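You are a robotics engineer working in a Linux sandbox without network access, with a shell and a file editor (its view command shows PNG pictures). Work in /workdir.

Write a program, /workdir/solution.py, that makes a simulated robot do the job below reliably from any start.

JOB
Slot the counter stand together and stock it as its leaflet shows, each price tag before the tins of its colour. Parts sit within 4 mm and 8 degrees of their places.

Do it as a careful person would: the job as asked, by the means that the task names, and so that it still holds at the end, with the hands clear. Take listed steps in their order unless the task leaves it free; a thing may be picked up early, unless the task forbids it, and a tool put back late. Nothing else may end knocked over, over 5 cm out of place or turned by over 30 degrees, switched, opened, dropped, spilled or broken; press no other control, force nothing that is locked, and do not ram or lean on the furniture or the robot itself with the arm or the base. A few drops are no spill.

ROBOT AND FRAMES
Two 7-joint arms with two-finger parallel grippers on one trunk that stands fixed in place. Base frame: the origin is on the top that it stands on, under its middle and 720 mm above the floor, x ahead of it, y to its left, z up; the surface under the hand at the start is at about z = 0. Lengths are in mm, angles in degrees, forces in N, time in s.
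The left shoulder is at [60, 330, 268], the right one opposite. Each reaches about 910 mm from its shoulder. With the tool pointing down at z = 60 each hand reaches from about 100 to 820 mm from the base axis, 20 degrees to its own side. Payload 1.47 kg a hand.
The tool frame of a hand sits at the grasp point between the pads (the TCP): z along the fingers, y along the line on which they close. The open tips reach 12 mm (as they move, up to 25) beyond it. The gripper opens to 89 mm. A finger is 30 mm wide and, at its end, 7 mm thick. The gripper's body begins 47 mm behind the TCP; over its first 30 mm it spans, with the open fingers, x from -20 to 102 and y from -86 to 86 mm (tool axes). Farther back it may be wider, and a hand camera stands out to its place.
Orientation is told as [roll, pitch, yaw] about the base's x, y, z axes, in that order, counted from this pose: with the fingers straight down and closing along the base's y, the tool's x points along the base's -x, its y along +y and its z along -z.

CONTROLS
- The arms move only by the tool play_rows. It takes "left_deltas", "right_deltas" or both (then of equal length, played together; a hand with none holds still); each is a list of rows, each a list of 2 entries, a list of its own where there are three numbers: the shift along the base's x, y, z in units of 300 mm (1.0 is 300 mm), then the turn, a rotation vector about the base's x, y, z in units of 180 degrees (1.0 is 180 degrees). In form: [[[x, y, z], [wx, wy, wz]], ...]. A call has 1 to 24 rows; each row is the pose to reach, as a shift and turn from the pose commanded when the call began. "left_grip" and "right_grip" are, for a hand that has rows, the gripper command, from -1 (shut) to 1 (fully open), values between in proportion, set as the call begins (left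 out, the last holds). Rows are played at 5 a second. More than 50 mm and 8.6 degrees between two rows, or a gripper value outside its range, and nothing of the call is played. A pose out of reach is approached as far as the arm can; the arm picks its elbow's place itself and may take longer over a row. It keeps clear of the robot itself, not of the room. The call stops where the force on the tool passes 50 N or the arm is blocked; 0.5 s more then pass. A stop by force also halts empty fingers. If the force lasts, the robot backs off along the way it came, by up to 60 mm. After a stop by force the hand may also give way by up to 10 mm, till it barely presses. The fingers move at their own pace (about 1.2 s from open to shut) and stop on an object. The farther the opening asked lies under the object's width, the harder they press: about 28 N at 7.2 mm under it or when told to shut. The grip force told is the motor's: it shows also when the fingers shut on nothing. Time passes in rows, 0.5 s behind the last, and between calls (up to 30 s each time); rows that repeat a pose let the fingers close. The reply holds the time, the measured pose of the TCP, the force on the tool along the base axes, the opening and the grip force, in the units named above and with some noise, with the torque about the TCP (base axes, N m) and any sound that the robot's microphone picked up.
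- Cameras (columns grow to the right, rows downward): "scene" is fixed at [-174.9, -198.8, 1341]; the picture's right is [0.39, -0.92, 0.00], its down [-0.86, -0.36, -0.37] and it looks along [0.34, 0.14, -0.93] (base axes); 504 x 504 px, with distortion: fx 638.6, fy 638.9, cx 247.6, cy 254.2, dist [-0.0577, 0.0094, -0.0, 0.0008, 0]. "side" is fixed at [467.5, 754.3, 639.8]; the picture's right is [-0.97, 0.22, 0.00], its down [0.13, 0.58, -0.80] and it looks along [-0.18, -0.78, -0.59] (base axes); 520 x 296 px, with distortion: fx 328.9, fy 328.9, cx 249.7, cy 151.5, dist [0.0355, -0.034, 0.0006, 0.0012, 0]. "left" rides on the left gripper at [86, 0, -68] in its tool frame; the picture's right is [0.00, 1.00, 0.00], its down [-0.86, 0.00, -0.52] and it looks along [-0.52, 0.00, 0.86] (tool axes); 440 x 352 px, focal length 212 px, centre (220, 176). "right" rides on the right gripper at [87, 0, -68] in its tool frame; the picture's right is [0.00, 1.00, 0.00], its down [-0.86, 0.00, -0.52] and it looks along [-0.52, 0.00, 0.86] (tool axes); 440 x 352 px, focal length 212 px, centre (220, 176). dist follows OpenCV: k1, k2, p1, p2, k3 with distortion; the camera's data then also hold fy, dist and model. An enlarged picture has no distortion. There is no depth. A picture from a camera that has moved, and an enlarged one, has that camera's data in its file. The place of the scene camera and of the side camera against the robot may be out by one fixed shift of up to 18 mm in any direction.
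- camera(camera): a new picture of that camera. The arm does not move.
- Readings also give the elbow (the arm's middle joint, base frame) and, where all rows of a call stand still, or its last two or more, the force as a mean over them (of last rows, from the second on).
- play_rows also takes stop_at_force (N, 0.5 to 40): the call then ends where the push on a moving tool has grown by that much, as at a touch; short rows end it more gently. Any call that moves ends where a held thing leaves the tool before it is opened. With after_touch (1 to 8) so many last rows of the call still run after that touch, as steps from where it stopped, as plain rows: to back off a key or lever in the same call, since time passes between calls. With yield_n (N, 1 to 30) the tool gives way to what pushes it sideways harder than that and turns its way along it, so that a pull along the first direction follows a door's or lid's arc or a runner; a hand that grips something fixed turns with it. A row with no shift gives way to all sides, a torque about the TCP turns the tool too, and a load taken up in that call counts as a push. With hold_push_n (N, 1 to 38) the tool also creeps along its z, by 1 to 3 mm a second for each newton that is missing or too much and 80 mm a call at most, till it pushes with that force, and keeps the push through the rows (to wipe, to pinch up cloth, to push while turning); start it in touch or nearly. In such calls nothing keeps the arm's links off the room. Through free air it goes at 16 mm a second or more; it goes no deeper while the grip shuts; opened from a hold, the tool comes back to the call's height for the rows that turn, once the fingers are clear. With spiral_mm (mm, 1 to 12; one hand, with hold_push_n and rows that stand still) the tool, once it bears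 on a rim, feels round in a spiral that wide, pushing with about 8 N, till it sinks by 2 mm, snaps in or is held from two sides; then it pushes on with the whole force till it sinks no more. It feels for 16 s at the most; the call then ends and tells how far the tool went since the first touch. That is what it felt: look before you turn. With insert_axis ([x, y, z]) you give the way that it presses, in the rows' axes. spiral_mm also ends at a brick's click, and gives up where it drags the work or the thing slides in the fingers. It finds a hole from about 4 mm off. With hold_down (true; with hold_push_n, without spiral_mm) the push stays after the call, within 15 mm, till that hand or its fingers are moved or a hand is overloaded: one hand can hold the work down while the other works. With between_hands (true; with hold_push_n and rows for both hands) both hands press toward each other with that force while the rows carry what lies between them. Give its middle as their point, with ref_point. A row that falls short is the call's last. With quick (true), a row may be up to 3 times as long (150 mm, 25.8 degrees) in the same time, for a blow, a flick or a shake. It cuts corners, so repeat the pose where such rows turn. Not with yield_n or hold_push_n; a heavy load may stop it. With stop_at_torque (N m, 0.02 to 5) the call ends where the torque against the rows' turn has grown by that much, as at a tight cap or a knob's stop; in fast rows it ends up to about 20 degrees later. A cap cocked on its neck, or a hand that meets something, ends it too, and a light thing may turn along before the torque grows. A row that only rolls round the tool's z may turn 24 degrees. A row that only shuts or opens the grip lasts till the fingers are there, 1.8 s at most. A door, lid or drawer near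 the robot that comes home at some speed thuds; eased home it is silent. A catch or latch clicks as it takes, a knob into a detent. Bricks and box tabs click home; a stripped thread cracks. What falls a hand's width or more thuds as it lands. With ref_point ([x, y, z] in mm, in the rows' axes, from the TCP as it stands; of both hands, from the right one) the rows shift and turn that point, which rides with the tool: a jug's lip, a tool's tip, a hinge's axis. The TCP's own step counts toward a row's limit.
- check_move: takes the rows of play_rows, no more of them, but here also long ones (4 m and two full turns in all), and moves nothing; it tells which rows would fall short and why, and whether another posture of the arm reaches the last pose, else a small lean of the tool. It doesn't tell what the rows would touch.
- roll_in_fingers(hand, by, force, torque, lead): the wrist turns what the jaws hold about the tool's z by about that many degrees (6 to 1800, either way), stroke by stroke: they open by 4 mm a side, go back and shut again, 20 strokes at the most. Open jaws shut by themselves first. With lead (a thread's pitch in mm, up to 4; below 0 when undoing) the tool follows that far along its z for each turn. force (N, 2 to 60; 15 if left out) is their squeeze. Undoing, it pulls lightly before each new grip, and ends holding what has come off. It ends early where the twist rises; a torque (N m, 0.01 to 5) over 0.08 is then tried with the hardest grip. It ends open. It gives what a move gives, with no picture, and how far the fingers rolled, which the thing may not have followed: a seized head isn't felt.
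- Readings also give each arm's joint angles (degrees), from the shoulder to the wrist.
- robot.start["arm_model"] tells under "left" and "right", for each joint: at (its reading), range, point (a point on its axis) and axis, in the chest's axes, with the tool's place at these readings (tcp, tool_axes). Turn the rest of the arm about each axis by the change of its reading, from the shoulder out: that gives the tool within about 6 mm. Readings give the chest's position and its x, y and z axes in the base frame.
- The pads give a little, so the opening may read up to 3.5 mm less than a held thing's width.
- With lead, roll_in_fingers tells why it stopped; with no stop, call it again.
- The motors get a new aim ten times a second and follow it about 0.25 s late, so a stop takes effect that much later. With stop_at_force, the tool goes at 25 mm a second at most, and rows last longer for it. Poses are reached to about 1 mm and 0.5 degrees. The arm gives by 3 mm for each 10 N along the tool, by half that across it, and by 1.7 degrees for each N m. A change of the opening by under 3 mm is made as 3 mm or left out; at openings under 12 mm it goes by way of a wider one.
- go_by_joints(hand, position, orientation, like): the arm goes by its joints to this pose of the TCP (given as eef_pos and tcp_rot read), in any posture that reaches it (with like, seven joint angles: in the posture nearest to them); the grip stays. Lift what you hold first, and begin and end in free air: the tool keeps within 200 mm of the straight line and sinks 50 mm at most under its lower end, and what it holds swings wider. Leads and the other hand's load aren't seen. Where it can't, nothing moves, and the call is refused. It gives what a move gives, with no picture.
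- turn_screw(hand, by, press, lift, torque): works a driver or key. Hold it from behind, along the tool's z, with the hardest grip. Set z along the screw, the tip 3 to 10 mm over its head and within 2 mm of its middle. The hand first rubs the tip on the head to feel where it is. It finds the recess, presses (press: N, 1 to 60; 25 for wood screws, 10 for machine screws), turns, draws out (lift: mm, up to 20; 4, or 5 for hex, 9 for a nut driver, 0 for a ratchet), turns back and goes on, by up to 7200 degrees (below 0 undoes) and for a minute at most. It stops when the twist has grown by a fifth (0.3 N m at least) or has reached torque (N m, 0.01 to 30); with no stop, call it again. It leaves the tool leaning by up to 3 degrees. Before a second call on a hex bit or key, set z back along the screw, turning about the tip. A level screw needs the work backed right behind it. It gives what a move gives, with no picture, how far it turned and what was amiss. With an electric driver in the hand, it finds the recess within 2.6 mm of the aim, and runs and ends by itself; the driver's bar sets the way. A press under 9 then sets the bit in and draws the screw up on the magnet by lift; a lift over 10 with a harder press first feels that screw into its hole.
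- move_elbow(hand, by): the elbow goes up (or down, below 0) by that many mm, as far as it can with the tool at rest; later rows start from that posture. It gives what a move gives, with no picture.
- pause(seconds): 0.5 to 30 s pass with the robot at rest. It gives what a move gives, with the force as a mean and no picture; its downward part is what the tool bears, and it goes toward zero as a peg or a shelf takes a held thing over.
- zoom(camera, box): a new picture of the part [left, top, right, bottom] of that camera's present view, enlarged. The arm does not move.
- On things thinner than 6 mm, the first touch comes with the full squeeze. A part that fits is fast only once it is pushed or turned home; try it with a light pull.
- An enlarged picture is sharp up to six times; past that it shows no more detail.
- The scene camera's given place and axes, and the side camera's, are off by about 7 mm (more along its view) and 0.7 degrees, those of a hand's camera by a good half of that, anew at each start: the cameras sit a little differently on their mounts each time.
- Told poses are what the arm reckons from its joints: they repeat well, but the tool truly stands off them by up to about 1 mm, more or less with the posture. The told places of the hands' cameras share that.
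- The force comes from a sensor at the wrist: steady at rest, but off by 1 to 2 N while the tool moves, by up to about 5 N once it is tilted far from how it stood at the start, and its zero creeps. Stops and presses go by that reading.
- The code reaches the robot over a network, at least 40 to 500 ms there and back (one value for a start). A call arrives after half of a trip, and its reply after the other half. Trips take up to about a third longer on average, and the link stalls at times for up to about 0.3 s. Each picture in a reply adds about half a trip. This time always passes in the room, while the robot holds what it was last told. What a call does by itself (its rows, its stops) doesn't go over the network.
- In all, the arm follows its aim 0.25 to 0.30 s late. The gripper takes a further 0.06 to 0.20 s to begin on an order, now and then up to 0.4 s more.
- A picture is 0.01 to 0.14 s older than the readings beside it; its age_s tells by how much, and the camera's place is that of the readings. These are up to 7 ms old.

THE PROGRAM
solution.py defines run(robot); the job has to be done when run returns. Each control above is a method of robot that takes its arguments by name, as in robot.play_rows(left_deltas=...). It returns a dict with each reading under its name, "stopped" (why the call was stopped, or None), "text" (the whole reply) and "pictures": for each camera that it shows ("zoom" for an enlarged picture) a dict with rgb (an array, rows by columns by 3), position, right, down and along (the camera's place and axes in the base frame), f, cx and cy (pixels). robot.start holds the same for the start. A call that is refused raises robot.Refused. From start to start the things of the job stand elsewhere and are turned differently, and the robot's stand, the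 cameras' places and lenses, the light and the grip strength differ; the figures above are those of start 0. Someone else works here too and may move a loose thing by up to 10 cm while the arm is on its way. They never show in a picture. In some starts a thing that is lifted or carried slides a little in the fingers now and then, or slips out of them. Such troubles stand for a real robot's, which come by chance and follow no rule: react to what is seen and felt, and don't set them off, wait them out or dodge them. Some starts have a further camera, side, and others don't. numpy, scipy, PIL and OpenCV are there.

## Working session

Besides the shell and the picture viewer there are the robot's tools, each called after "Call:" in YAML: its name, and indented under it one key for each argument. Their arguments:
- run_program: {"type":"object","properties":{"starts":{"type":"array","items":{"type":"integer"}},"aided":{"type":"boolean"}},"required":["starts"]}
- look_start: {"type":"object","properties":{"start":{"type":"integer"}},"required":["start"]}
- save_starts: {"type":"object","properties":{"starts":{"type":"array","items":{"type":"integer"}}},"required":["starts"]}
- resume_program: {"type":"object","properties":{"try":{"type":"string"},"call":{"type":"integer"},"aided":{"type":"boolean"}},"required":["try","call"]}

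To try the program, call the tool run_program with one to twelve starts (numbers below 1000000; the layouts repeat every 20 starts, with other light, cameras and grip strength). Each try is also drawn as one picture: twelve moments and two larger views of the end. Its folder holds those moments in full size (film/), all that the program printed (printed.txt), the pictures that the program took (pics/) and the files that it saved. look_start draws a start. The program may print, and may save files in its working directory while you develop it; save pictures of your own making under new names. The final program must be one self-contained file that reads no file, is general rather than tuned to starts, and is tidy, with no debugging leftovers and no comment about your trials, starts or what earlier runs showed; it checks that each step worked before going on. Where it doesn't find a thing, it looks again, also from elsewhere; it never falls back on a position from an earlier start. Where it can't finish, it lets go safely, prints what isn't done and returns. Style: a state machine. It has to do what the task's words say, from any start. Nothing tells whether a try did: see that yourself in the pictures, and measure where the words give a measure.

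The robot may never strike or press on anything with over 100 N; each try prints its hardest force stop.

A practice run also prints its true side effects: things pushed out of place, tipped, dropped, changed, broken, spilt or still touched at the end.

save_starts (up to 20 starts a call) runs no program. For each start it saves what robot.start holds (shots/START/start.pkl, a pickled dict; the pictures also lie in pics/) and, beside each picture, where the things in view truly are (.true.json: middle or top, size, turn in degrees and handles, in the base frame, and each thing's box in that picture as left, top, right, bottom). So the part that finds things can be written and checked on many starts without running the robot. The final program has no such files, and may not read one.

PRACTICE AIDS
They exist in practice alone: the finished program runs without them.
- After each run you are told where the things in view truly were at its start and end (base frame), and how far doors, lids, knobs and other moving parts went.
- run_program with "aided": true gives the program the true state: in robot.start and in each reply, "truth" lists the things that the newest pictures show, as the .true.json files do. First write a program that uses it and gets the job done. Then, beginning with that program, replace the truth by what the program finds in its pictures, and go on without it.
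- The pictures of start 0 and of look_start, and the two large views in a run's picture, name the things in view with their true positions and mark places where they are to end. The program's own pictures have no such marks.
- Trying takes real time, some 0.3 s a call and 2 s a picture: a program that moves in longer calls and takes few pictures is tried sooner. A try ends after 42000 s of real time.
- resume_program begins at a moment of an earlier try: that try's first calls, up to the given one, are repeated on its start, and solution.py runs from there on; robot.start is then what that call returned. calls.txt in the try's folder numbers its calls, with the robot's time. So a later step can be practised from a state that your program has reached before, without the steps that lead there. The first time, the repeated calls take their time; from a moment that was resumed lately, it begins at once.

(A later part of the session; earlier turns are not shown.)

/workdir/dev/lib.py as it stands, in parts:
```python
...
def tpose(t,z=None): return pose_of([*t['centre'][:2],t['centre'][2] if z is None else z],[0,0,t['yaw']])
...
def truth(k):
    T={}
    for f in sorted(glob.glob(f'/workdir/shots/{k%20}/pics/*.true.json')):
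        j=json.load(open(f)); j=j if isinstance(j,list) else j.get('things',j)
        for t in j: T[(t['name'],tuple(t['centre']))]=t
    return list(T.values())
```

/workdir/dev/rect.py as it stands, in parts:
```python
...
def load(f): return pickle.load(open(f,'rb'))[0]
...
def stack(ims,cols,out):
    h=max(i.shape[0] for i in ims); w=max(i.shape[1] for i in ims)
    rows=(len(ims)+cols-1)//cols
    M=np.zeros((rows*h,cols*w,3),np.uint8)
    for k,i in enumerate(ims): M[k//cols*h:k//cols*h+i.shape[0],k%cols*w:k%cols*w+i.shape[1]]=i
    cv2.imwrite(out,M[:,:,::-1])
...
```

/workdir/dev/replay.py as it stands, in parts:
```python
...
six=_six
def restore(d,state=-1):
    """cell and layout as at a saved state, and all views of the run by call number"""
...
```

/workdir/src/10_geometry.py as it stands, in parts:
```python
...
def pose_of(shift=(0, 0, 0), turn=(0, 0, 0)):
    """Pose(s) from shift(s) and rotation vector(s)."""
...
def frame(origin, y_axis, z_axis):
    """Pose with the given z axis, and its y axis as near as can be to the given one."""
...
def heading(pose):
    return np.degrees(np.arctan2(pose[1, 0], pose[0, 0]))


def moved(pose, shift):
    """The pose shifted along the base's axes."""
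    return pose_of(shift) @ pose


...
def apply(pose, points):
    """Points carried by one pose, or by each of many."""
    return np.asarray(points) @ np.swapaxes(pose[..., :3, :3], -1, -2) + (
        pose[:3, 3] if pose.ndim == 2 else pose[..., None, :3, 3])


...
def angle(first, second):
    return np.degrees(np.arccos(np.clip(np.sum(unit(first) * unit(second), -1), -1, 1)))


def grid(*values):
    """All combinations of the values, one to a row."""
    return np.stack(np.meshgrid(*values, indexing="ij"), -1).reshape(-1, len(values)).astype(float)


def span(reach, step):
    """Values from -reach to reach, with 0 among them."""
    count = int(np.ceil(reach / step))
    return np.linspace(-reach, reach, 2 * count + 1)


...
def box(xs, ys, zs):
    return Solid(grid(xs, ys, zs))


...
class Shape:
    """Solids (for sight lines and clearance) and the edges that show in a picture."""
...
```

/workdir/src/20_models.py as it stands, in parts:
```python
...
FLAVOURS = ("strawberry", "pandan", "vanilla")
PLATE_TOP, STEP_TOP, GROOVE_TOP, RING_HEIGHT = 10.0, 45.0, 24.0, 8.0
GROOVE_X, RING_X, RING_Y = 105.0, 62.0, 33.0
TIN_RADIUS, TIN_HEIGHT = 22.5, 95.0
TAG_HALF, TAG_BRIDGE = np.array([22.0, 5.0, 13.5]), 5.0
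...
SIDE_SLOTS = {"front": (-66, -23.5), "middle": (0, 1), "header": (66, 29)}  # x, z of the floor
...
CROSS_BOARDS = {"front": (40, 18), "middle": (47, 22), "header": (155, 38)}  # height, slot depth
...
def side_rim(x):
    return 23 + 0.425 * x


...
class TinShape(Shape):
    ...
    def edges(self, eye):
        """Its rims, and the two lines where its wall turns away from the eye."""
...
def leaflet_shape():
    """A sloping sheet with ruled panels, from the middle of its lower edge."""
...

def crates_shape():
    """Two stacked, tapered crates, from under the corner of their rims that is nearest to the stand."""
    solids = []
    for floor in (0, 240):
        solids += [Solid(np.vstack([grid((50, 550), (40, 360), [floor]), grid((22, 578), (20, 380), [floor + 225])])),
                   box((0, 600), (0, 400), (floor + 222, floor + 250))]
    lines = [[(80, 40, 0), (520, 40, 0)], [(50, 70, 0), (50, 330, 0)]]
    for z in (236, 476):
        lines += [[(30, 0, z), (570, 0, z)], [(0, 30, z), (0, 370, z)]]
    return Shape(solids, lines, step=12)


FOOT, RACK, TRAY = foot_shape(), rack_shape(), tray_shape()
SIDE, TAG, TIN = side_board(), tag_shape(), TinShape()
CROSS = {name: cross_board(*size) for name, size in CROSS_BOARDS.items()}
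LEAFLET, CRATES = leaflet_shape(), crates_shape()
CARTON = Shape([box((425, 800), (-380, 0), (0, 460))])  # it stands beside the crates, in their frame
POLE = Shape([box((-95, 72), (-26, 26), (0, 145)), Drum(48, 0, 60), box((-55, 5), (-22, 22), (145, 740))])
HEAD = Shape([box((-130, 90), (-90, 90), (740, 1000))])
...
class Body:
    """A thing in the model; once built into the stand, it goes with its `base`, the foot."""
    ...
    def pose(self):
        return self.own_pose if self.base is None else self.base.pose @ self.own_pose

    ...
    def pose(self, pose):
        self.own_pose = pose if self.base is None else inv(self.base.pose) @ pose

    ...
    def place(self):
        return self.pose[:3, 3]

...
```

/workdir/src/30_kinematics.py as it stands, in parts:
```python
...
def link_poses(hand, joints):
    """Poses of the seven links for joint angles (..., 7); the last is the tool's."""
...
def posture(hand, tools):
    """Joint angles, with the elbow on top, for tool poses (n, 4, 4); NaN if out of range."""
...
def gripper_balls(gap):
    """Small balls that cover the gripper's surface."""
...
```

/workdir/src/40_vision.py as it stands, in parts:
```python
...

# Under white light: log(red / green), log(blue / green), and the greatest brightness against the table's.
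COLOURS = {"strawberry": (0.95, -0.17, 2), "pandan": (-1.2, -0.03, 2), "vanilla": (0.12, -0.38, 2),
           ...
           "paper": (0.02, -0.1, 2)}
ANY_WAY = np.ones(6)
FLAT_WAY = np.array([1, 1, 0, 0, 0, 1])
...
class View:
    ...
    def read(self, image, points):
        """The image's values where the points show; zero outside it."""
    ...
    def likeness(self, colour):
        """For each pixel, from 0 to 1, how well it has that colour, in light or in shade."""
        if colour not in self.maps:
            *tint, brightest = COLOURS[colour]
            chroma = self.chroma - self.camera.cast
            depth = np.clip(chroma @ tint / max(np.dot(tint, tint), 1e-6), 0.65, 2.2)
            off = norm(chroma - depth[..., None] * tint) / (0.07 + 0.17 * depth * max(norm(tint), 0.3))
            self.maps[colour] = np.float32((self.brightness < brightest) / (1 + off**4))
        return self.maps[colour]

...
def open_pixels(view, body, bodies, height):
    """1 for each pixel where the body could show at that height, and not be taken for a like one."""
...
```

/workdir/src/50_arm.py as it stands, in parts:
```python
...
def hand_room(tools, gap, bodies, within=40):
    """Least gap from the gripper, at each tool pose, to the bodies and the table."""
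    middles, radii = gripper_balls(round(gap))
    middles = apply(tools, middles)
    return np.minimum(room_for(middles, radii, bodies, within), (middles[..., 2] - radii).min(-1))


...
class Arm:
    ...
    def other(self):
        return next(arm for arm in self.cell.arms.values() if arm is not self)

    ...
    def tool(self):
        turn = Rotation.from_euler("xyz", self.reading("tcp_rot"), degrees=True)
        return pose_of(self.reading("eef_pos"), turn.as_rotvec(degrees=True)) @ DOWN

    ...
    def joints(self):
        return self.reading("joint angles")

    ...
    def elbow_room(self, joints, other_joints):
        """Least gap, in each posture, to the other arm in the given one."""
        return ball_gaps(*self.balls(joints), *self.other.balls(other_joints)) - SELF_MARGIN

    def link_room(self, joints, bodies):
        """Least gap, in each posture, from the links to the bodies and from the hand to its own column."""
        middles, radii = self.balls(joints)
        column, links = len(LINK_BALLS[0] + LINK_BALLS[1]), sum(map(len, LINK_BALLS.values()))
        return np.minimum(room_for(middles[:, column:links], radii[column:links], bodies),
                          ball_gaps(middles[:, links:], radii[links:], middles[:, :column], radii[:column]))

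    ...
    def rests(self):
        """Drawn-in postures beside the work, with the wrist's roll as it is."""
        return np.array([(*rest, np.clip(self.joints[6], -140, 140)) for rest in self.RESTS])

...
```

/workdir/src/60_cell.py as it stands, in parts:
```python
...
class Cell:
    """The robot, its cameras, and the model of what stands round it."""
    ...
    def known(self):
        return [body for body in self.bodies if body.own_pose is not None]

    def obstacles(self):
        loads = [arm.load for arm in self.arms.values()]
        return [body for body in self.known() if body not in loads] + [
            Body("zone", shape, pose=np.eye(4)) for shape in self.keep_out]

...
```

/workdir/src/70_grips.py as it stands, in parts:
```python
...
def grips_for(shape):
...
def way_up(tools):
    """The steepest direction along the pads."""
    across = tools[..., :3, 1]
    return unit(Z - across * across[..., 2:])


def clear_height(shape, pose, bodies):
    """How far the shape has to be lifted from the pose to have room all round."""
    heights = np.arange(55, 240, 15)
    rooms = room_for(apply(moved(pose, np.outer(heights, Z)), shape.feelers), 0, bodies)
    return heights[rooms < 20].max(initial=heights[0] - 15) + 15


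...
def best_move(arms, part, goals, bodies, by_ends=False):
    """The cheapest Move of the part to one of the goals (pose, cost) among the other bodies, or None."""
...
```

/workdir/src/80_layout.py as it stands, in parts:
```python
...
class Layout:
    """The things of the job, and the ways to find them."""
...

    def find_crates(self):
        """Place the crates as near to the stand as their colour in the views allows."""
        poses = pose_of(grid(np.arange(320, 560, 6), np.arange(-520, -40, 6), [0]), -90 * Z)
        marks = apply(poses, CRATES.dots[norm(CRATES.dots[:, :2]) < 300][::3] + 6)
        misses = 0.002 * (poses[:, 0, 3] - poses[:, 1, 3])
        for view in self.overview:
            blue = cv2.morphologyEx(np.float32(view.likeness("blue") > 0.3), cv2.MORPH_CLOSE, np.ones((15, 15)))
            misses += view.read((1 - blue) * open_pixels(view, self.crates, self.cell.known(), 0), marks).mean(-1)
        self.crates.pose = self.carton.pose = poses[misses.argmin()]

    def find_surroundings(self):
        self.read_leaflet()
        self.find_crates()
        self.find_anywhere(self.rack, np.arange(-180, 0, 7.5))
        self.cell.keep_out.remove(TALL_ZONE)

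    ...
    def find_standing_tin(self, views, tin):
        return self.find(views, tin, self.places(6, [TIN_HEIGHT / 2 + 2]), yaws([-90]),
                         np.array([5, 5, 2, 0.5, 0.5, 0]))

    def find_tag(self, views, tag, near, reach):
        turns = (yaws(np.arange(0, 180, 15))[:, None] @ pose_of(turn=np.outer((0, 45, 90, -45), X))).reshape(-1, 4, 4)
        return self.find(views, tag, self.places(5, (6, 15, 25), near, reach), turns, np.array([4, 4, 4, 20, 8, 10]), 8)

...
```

View /workdir/my/m.png

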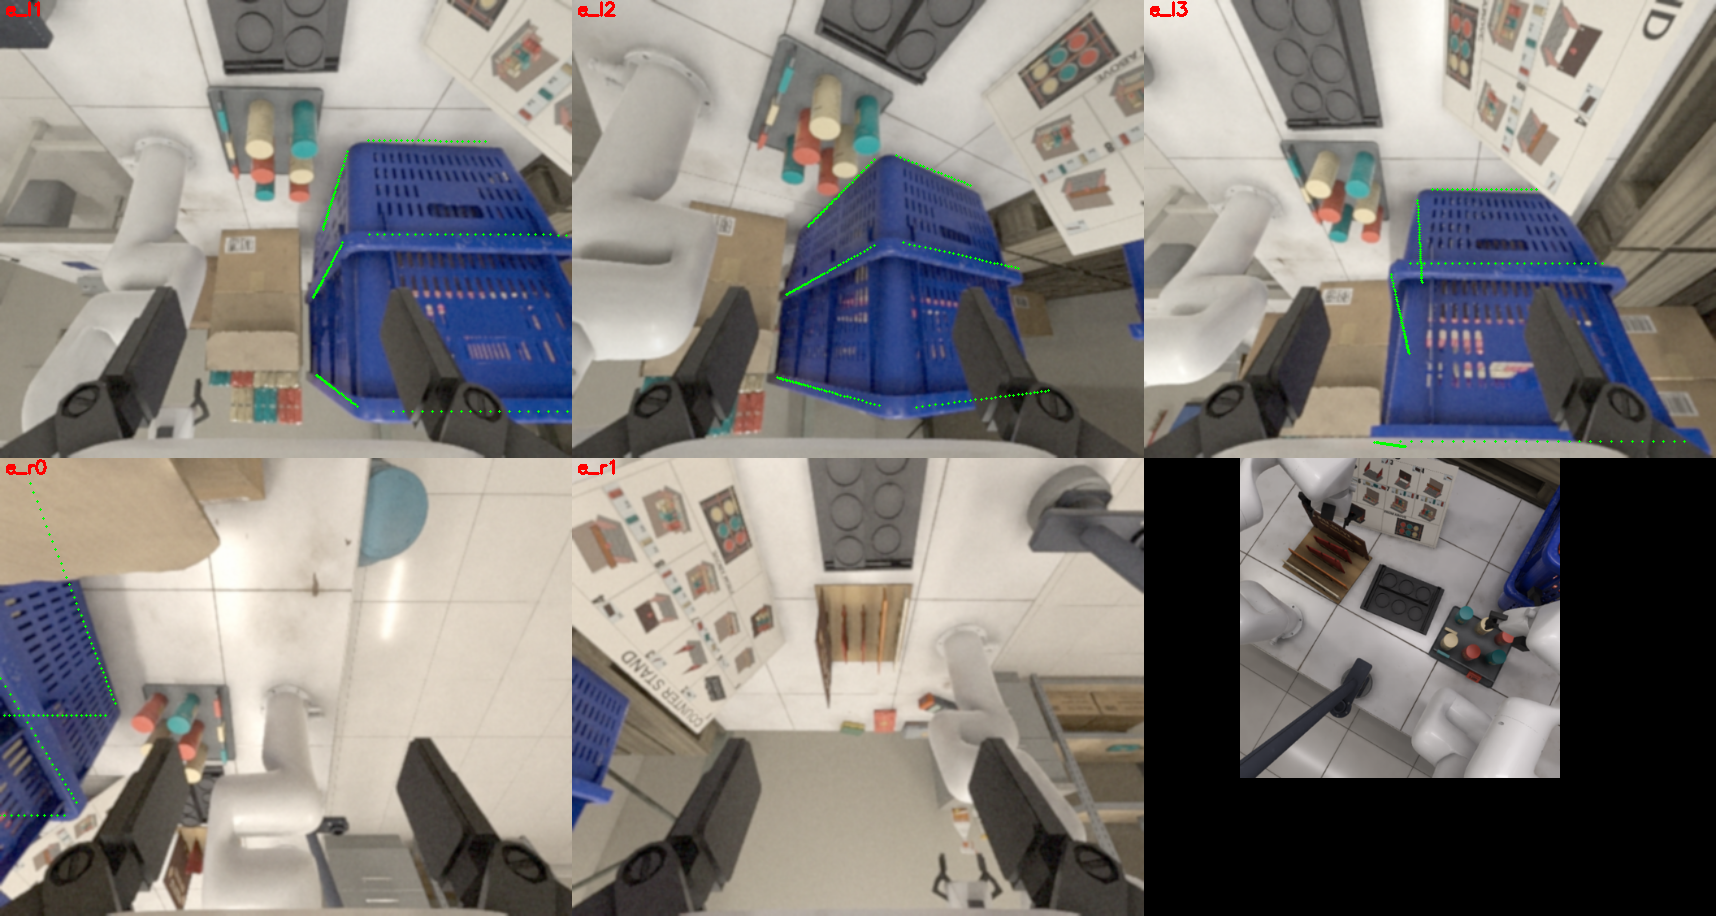

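```bash
cd /workdir && python3 - <<'E'
p='src/20_models.py'; s=open(p).read()
a=s.index('def crates_shape'); b=s.index('FOOT, RACK, TRAY =')
s=s[:a]+s[b:]
s=s.replace('''LEAFLET, CRATES = leaflet_shape(), crates_shape()
''','''LEAFLET = leaflet_shape()
# Two stacked crates, from under their corner that is nearest to the stand, with the lower one's edges.
CRATES = Shape([box((-8, 600), (-8, 400), (0, 500))],
               [[(80, 42, 0), (330, 42, 0)], [(52, 70, 0), (52, 300, 0)],
                [(30, 0, 236), (300, 0, 236)], [(0, 30, 236), (0, 300, 236)]], step=20)
''')
open(p,'w').write(s)
p='src/80_layout.py'; s=open(p).read()
a=s.index('    def find_crates'); b=s.index('    def find_surroundings')
s=s[:a]+'''    def find_crates(self):
        """Place the crates where the views turn blue across their edges."""
        poses = pose_of(grid(np.arange(320, 560, 5), np.arange(-520, -40, 5), [0]), -90 * Z)
        inward, scores = 10 * CRATES.ways[:, [1, 0, 2]], 0
        for view in self.overview:
            blue = cv2.morphologyEx(np.float32(view.likeness("blue") > 0.3), cv2.MORPH_CLOSE, np.ones((15, 15)))
            clear = (1 - blue) * open_pixels(view, self.crates, self.cell.known(), 0)
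            scores += (view.read(blue, apply(poses, CRATES.dots + inward))
                       * view.read(clear, apply(poses, CRATES.dots - inward))).mean(-1)
        if scores.max() > 0.3:
            self.crates.pose = self.carton.pose = poses[scores > 0.9 * scores.max()].mean(0)

'''+s[b:]
open(p,'w').write(s)
E
cat >> dev/replay.py <<'E'
def overview(V): return [V[k] for k in sorted(V)[:4]]+[v for v in V.values() if v.camera.name!='scene' and abs(v.focal-v.camera.whole.focal)<2]
def set_truth(lay,k):
    T=truth(k); used=set()
    for b in lay.parts:
        w=b.name.split()
        t=[t for t in T if w[0] in t['name'] and t['name'].endswith(w[1]) and id(t) not in used][0]; used.add(id(t))
        b.pose=tpose(t,np.mean(t['foot_top_z'])); b.t=t
E
cat > dev/t8.py <<'E'
exec(open('/workdir/dev/replay.py').read())
for d in ('010_start31','011_start30','011_start31','011_start34'):
    cell,lay,V=restore('runs/'+d)
    for b in lay.parts+[lay.crates,lay.carton,lay.tray,lay.rack]: b.pose=None
    lay.overview=overview({k:v for k,v in V.items() if k<62}); lay.find_crates(); print(d,len(lay.overview),six(lay.crates.pose))
cell,lay,V=restore('runs/011_start30'); set_truth(lay,10)
vs=[V[k] for k in sorted(V)[-8:]]
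out=[]
for v in vs[:1]+vs[2:3]+vs[4:6]:
    out.append(cv2.resize((255*(v.rgb/255)**.7).astype(np.uint8),None,fx=1,fy=1))
for v in vs[:1]+vs[2:3]+vs[4:6]:
    out.append((255*np.dstack([v.likeness(c) for c in FLAVOURS])).astype(np.uint8))
stack(out,4,'my/m.png')
E
python3 dev/t8.py
```

```text
010_start31 12 [ 380.83 -243.33    0.      0.      0.    -90.  ]
011_start30 13 [ 421.67 -244.17    0.      0.      0.    -90.  ]
011_start31 14 [ 379.17 -244.17    0.      0.      0.    -90.  ]
011_start34 13 [ 422.73 -247.27    0.      0.      0.    -90.  ]
```

View /workdir/my/m.png

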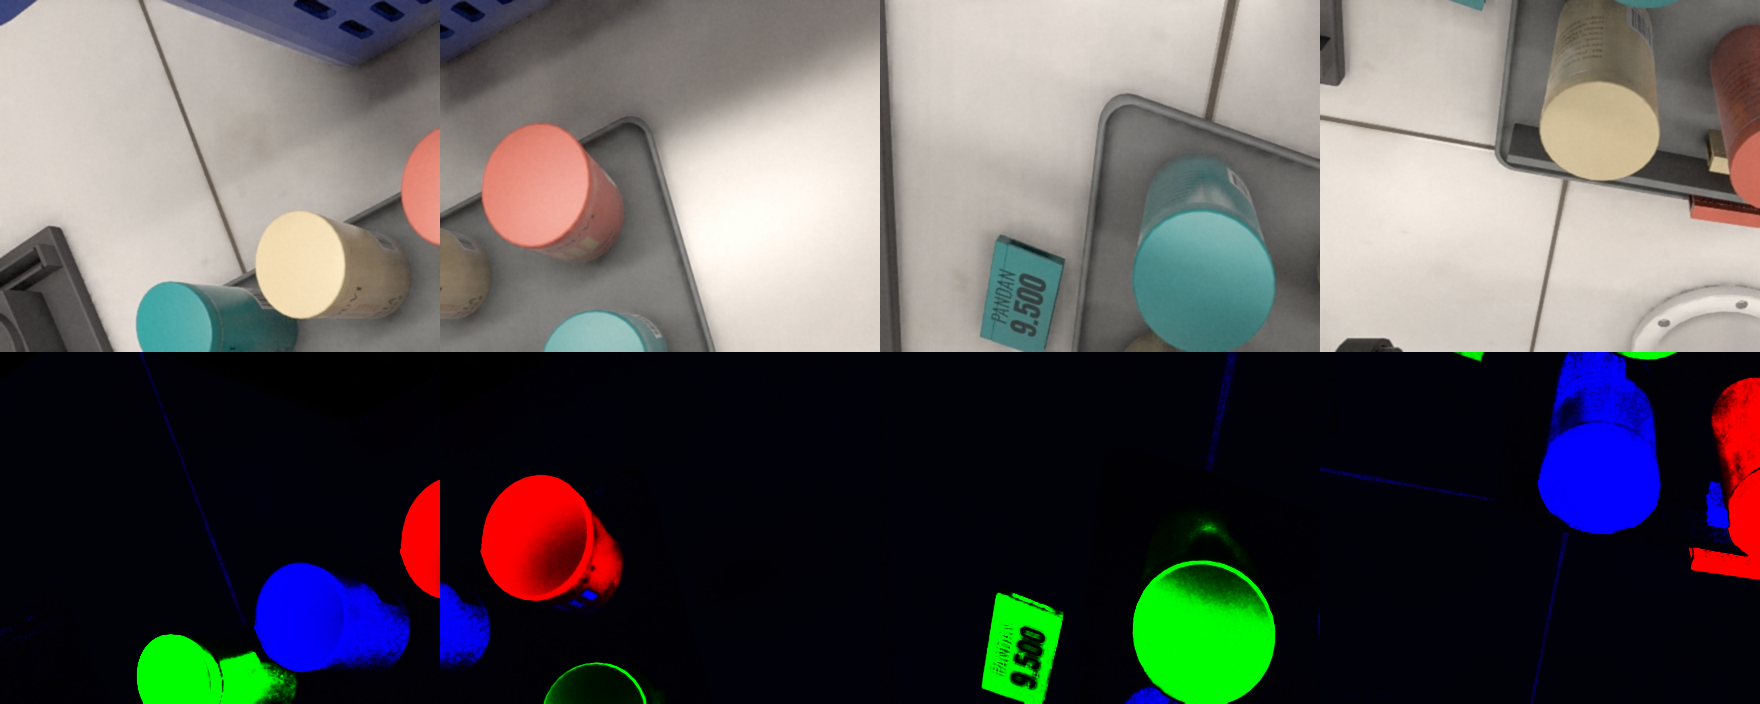

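```bash
cd /workdir && python3 - <<'E'
p='src/40_vision.py'; s=open(p).read()
a=s.index('# Under white light'); b=s.index('ANY_WAY =')
s=s[:a]+'''# Under white light: log(red / green) and log(blue / green), the share of both that is
# left in glare, and the greatest brightness against the table's.
COLOURS = {"strawberry": (0.95, -0.17, 0.3, 2), "pandan": (-1.2, -0.03, 0.17, 2), "vanilla": (0.12, -0.38, 0.6, 2),
           "red": (1.4, -0.2, 0.3, 1), "brown": (0.45, -0.25, 0.6, 0.6), "orange": (0.62, -1.0, 0.65, 2),
           "cream": (0.12, -0.34, 0.65, 2), "wood": (0.27, -0.6, 0.65, 1.2), "grey": (0, 0, 0.65, 0.55),
           "blue": (-0.2, 1.1, 0.5, 1), "paper": (0.02, -0.1, 0.65, 2)}
'''+s[b:]
s=s.replace("*tint, brightest = COLOURS[colour]","*tint, palest, brightest = COLOURS[colour]").replace("1e-6), 0.65, 2.2)","1e-6), palest, 2.2)")
open(p,'w').write(s)
E
cat > dev/t8.py <<'E'
exec(open('/workdir/dev/replay.py').read())
cell,lay,V=restore('runs/011_start34'); a=cell.arms['right']
c=Body('c',CRATES,'blue',pose_of((422.7,-247,0),-90*Z))
print(hand_room(a.tool[None],89,[c]),a.link_room(a.joints[None],[c])); m=apply(a.tool,gripper_balls(89)[0]); print(m[m[:,0].argmax()])
for d,k in (('011_start30',10),('011_start34',14)):
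    cell,lay,V=restore('runs/'+d); vs=[V[k] for k in sorted(V)[-8:]]
    for t in lay.tins+lay.tags: t.pose=None
    if k==14: vs=vs[:4]+[V[k] for k in sorted(V)[2:4]]
    for t in lay.tins: lay.find_standing_tin(vs,t)
    for t in lay.tags: lay.find_tag(vs,t,lay.tray.place,230)
E
python3 dev/t8.py
```

```text
[-18.15] [35.69]
[ 428.85 -323.84  341.74]
search strawberry tin 8 merit 0.72 [ 363.  -355.4   49.6    0.2    0.1  -90. ] [ 91.  84. 214.] cpu 4.4
search pandan tin 8 merit 0.69 [ 287.6 -356.    49.3    0.1    0.   -90. ] [ 90.  87. 146.] cpu 3.8
search vanilla tin 8 merit 0.59 [ 362.7 -279.5   49.8    0.2    0.1  -90. ] [ 97.  64. 205.] cpu 3.8
search strawberry tin 8 merit 0.65 [ 287.7 -279.9   50.     0.    -0.2  -90. ] [ 95.  77. 260.] cpu 3.6
search pandan tin 8 merit 0.62 [ 361.9 -204.    49.9   -0.4   -0.2  -90. ] [ 90.  85. 190.] cpu 3.5
search vanilla tin 8 merit 0.58 [ 287.5 -204.    50.     0.1    0.2  -90. ] [ 95.  73. 196.] cpu 3.4
search strawberry tag 8 merit 0.62 [ 204.5 -291.2   16.1   -0.3    0.6   91.7] [84. 89. 65.] cpu 4.5
search pandan tag 8 merit 0.71 [ 306.4 -136.9    4.1   90.2    0.5  173.5] [94. 96. 74.] cpu 5.0
search vanilla tag 8 merit 0.59 [ 237.7 -292.7   17.1    5.4    1.7   91.9] [76. 89. 76.] cpu 5.3
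search strawberry tin 6 merit 0.67 [ 261.2 -278.4   52.4   -0.4   -0.2  -90. ] [ 90.  81. 250.] cpu 3.2
search pandan tin 6 merit 0.68 [ 285.6 -356.3   52.7   -0.4   -0.2  -90. ] [ 92.  91. 268.] cpu 3.0
search vanilla tin 6 merit 0.69 [ 258.3 -203.1   49.     0.1   -0.8  -90. ] [ 87.  77. 188.] cpu 3.6
search strawberry tin 6 merit 0.61 [ 361.8 -356.8   52.1    0.9   -0.5  -90. ] [ 90.  81. 222.] cpu 2.9
search pandan tin 6 merit 0.61 [ 360.6 -204.7   50.6   -0.1   -0.4  -90. ] [ 90.  91. 280.] cpu 3.0
search vanilla tin 6 merit 0.62 [ 360.5 -280.3   51.4   -0.2    0.   -90. ] [ 98.  75. 226.] cpu 3.0
search strawberry tag 6 merit 0.65 [ 204.2 -328.8   20.4   44.9    0.2   90.2] [ 85. 100.  68.] cpu 3.8
search pandan tag 6 merit 0.62 [ 218.6 -204.    29.     0.8   -1.1   89.3] [84. 97. 67.] cpu 4.1
search vanilla tag 6 merit 0.63 [ 303.3 -198.1    5.9   -6.8    7.5   90.5] [81. 87. 58.] cpu 5.2
```

```bash
cd /workdir && cat > src/75_seats.py <<'E'
# ------------------------------------------------------------------- seats

@dataclass
class Seat:
    """A part's place in the stand, in the foot's frame."""
    name: str
    pose: np.ndarray
    lead: float  # how far above its place the part begins to be guided
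    part: Body = None
    tries: int = 0

    def poses(self, shape):
        """The part's poses in this seat that look alike, each with a cost for facing another way."""
        turns = span(180, 18)[1:] if shape is TIN else np.array([0] if shape is SIDE else [0, 180])
        return [(self.pose @ pose_of(turn=turn * Z), 0.06 * abs(turn)) for turn in turns]


def seats_for(flavours):
    """The seats in the order of the leaflet's steps, for the flavours from left to right."""
    seats = [Seat("side board", pose_of((x, 0, PLATE_TOP + SIDE.high[2]), 90 * Z), GROOVE_TOP - PLATE_TOP)
             for x in (-GROOVE_X, GROOVE_X)]
    for name in ("header", "middle", "front"):
        (y, floor), (height, depth) = SIDE_SLOTS[name], CROSS_BOARDS[name]
        top = PLATE_TOP + SIDE.high[2] + floor - depth + height
        seats.append(Seat(f"{name} board", pose_of((0, y, top - height / 2)), side_rim(y + 5) - floor + depth))
    columns = list(zip(flavours, (-RING_X, 0, RING_X)))
    seats += [Seat(f"{flavour} tag", pose_of((x, y, top + TAG_BRIDGE - TAG_HALF[2])), 2 * TAG_HALF[2] - TAG_BRIDGE)
              for flavour, x in columns]
    return seats + [Seat(f"{flavour} tin", pose_of((x, row, floor + TIN_HEIGHT / 2)), RING_HEIGHT)
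                    for row, floor in ((RING_Y, STEP_TOP), (-RING_Y, PLATE_TOP)) for flavour, x in columns]


E
cat > dev/plan.py <<'E'
exec(open('/workdir/dev/replay.py').read())
class R:
    def __init__(s,k): s.start=pickle.load(open(f'/workdir/shots/{k}/start.pkl','rb'))
def world(k):
    cell=Cell(R(k)); lay=Layout(cell); T=truth(k); cell.keep_out=[HEAD]; used=set()
    for b in lay.parts:
        w=b.name.split(); ts=[t for t in T if w[0] in t['name'] and t['name'].endswith(w[1]) and id(t) not in used]
        if ts: t=ts[0]; used.add(id(t)); b.pose=tpose(t,np.mean(t['foot_top_z']))@pose_of(turn=t['tilt']*X); b.t=t
    lay.foot.pose=tpose([t for t in T if t['name']=='stand foot'][0],0)
    h=lay.boards[0]; lay.rack.pose=tpose(h.t,0)@pose_of((0,-88,0))
    back=[t for t in lay.tins if t.pose is not None]; back=[max([t for t in back if t.colour==c],key=lambda t:t.place[0]) for c in ('pandan','vanilla')]
    d=back[1].place-back[0].place; lay.tray.pose=pose_of(back[1].place*[1,1,0],np.degrees(np.arctan2(d[1],d[0]))*Z)@pose_of((0,-67,0))
    m=[t for t in T if 'multipack' in t['name']]; c=np.array(m[0]['centre'])+(-79,160,-257) if m else np.array([lay.tray.place[0]+130,-246,0])
    lay.crates.pose=lay.carton.pose=pose_of(c,-90*Z); lay.leaflet.pose=pose_of((max(lay.foot.place[0]+160,470),150,0),-90*Z)
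    return cell,lay
if __name__=='__main__':
  for k in map(int,sys.argv[1:]):
    try: cell,lay=world(k)
    except Exception as e: print(k,'ERR',e); continue
    out=[]; t0=time.process_time(); done=[]
    for seat in seats_for(FLAVOURS):
        ms=[best_move(cell.arms.values(),p,[(lay.foot.pose@q,c) for q,c in seat.poses(p.shape)],[b for b in cell.obstacles() if b is not p]) for p in lay.parts if p.name==seat.name and p not in done and p.pose is not None]
        ok=[m for m in ms if m]
        if not ms: out.append('?'); continue
        if not ok: out.append('NONE:'+seat.name); p=[p for p in lay.parts if p.name==seat.name and p not in done][0]; p.pose=lay.foot.pose@seat.pose; done.append(p); continue
        m=min(ok,key=lambda m:m.cost); l=angle((m.part.pose@m.grip)[:3,2],-Z); m.part.pose=m.goal; done.append(m.part); out.append('%s%d/%d'%(m.arm.hand[0],m.cost,l))
    print(k,'yaw %d'%heading(lay.foot.pose),' '.join(out),'cpu %d'%(time.process_time()-t0),flush=True)
E
export OMP_NUM_THREADS=1 OPENBLAS_NUM_THREADS=1; timeout 500 python3 dev/plan.py 0 & timeout 500 python3 dev/plan.py 11; wait
```

```text
11 yaw 92 l43/9 NONE:side board l45/0 r87/9 l113/39 NONE:strawberry tag NONE:pandan tag NONE:vanilla tag l71/8 r104/45 r102/53 l71/17 l91/36 l89/36 cpu 15
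0 yaw -88 l41/0 NONE:side board l45/0 r47/0 r57/9 r78/39 r66/29 NONE:vanilla tag l65/8 l101/53 l101/53 r66/8 l95/36 l89/36 cpu 18
```

```bash
cd /workdir && cat > dev/why.py <<'E'
__name__='x'; exec(open('/workdir/dev/plan.py').read())
from collections import Counter
def why(arm,tools,gap,height,bodies):
    out=[]
    for t in tools:
        r='ok'
        if angle(t[:3,2],-Z)>=66: out.append('lean'); continue
        for lift in (0,height,height/2):
            j=posture(arm.hand,moved(t,lift*way_up(t))[None])
            if np.isnan(j[0,0]): r='ik%d'%lift; break
            tt=link_poses(arm.hand,j)[-1]
            bad=['hand:'+b.name for b in bodies if hand_room(tt,gap,[b],8)[0]<1 ] if hand_room(tt,gap,[],8)[0]>1 else ['table']
            bad+=['link:'+b.name for b in bodies if arm.link_room(j,[b])[0]<4] if arm.link_room(j,[])[0]>4 else ['self']
            if max(arm.elbow_room(j,r_)[0] for r_ in arm.other.rests()[2:])<4: bad.append('other')
            if bad: r=bad[0]+'@%d'%lift; break
        out.append(r)
    return out
def explain(cell,p,goal,n=1,step=1):
    bodies=[b for b in cell.obstacles() if b is not p]
    for arm in cell.arms.values():
        for g in grips_for(p.shape)[:n]:
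            for nm,pose,bs in (('pick',p.pose,bodies+[p]),('place',goal,bodies)):
                h=clear_height(p.shape,pose,bodies); print(arm.hand,nm,h,dict(Counter(why(arm,(pose@g.poses)[::step],g.width+g.play,h,bs)).most_common(6)))
k,n=int(sys.argv[1]),int(sys.argv[2]); cell,lay=world(k); done=[]
for i,seat in enumerate(seats_for(FLAVOURS)):
    p=[p for p in lay.parts if p.name==seat.name and p not in done][0]
    if i==n: explain(cell,p,lay.foot.pose@seat.pose,1,3); break
    p.pose=lay.foot.pose@seat.pose; done.append(p)
E
export OMP_NUM_THREADS=1 OPENBLAS_NUM_THREADS=1; python3 dev/why.py 0 1; python3 dev/why.py 0 7;  python3 dev/why.py 0 9
```

```text
left pick 55 {'hand:header board@0': 157, 'hand:stand foot@0': 1}
left place 70 {'ok': 140, 'hand:stand foot@0': 15, 'link:leaflet@0': 3}
right pick 55 {'hand:header board@0': 92, 'ik0': 65, 'hand:stand foot@0': 1}
right place 70 {'ok': 111, 'link:crates@0': 21, 'ik0': 11, 'hand:stand foot@0': 11, 'link:leaflet@0': 2, 'ik35': 2}
left pick 55 {'ik0': 90, 'hand:strawberry tin@0': 38}
left place 55 {'ik0': 70, 'ok': 43, 'hand:vanilla tin@0': 12, 'hand:side board@0': 3}
right pick 55 {'ik0': 105, 'hand:strawberry tin@0': 9, 'hand:vanilla tin@0': 7, 'hand:stand foot@0': 3, 'hand:tray@0': 2, 'hand:pandan tin@0': 2}
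right place 55 {'ok': 81, 'ik0': 17, 'hand:vanilla tin@0': 15, 'hand:front board@0': 8, 'hand:side board@0': 7}
left pick 55 {'ik0': 169, 'ok': 55, 'ik55': 28, 'other@0': 24, 'link:crates@0': 7, 'hand:crates@0': 6}
left place 190 {'hand:header board@0': 207, 'ik0': 52, 'ok': 23, 'hand:strawberry tin@0': 12}
right pick 55 {'ik0': 175, 'ok': 81, 'hand:crates@0': 23, 'link:crates@0': 7, 'hand:vanilla tin@0': 5, 'hand:pandan tin@0': 3}
right place 190 {'hand:header board@0': 207, 'ik0': 53, 'ok': 20, 'hand:strawberry tin@0': 14}
```

```bash
cd /workdir && python3 - <<'E'
exec(open('/workdir/dev/lib.py').read())
from rect import load
stack([(255*(load(f'runs/005_start0/{n}.pkl')['rgb']/255)**.6).astype(np.uint8) for n in ('t_z1','t_z2','t_z3','t_w1','t_w2','g_-1')],3,'my/m.png')
E
grep -n "t_pre\|t_held\|t_v\|t_w" runs/005_start0/solution.py | cut -c1-260
```

```text
47:    x.cam('left','t_pre')
55:    x.zat('left',[218,-196,180],30,'t_held')
59:    x.zat('right',[290,-100,270],20,'t_v1')
60:    x.zat('right',[290,-100,340],130,'t_w1')
62:    x.zat('right',[290,-100,270],20,'t_v2')
63:    x.zat('right',[290,-100,340],130,'t_w2')
65:    x.zat('right',[290,-100,270],20,'t_v3')
```

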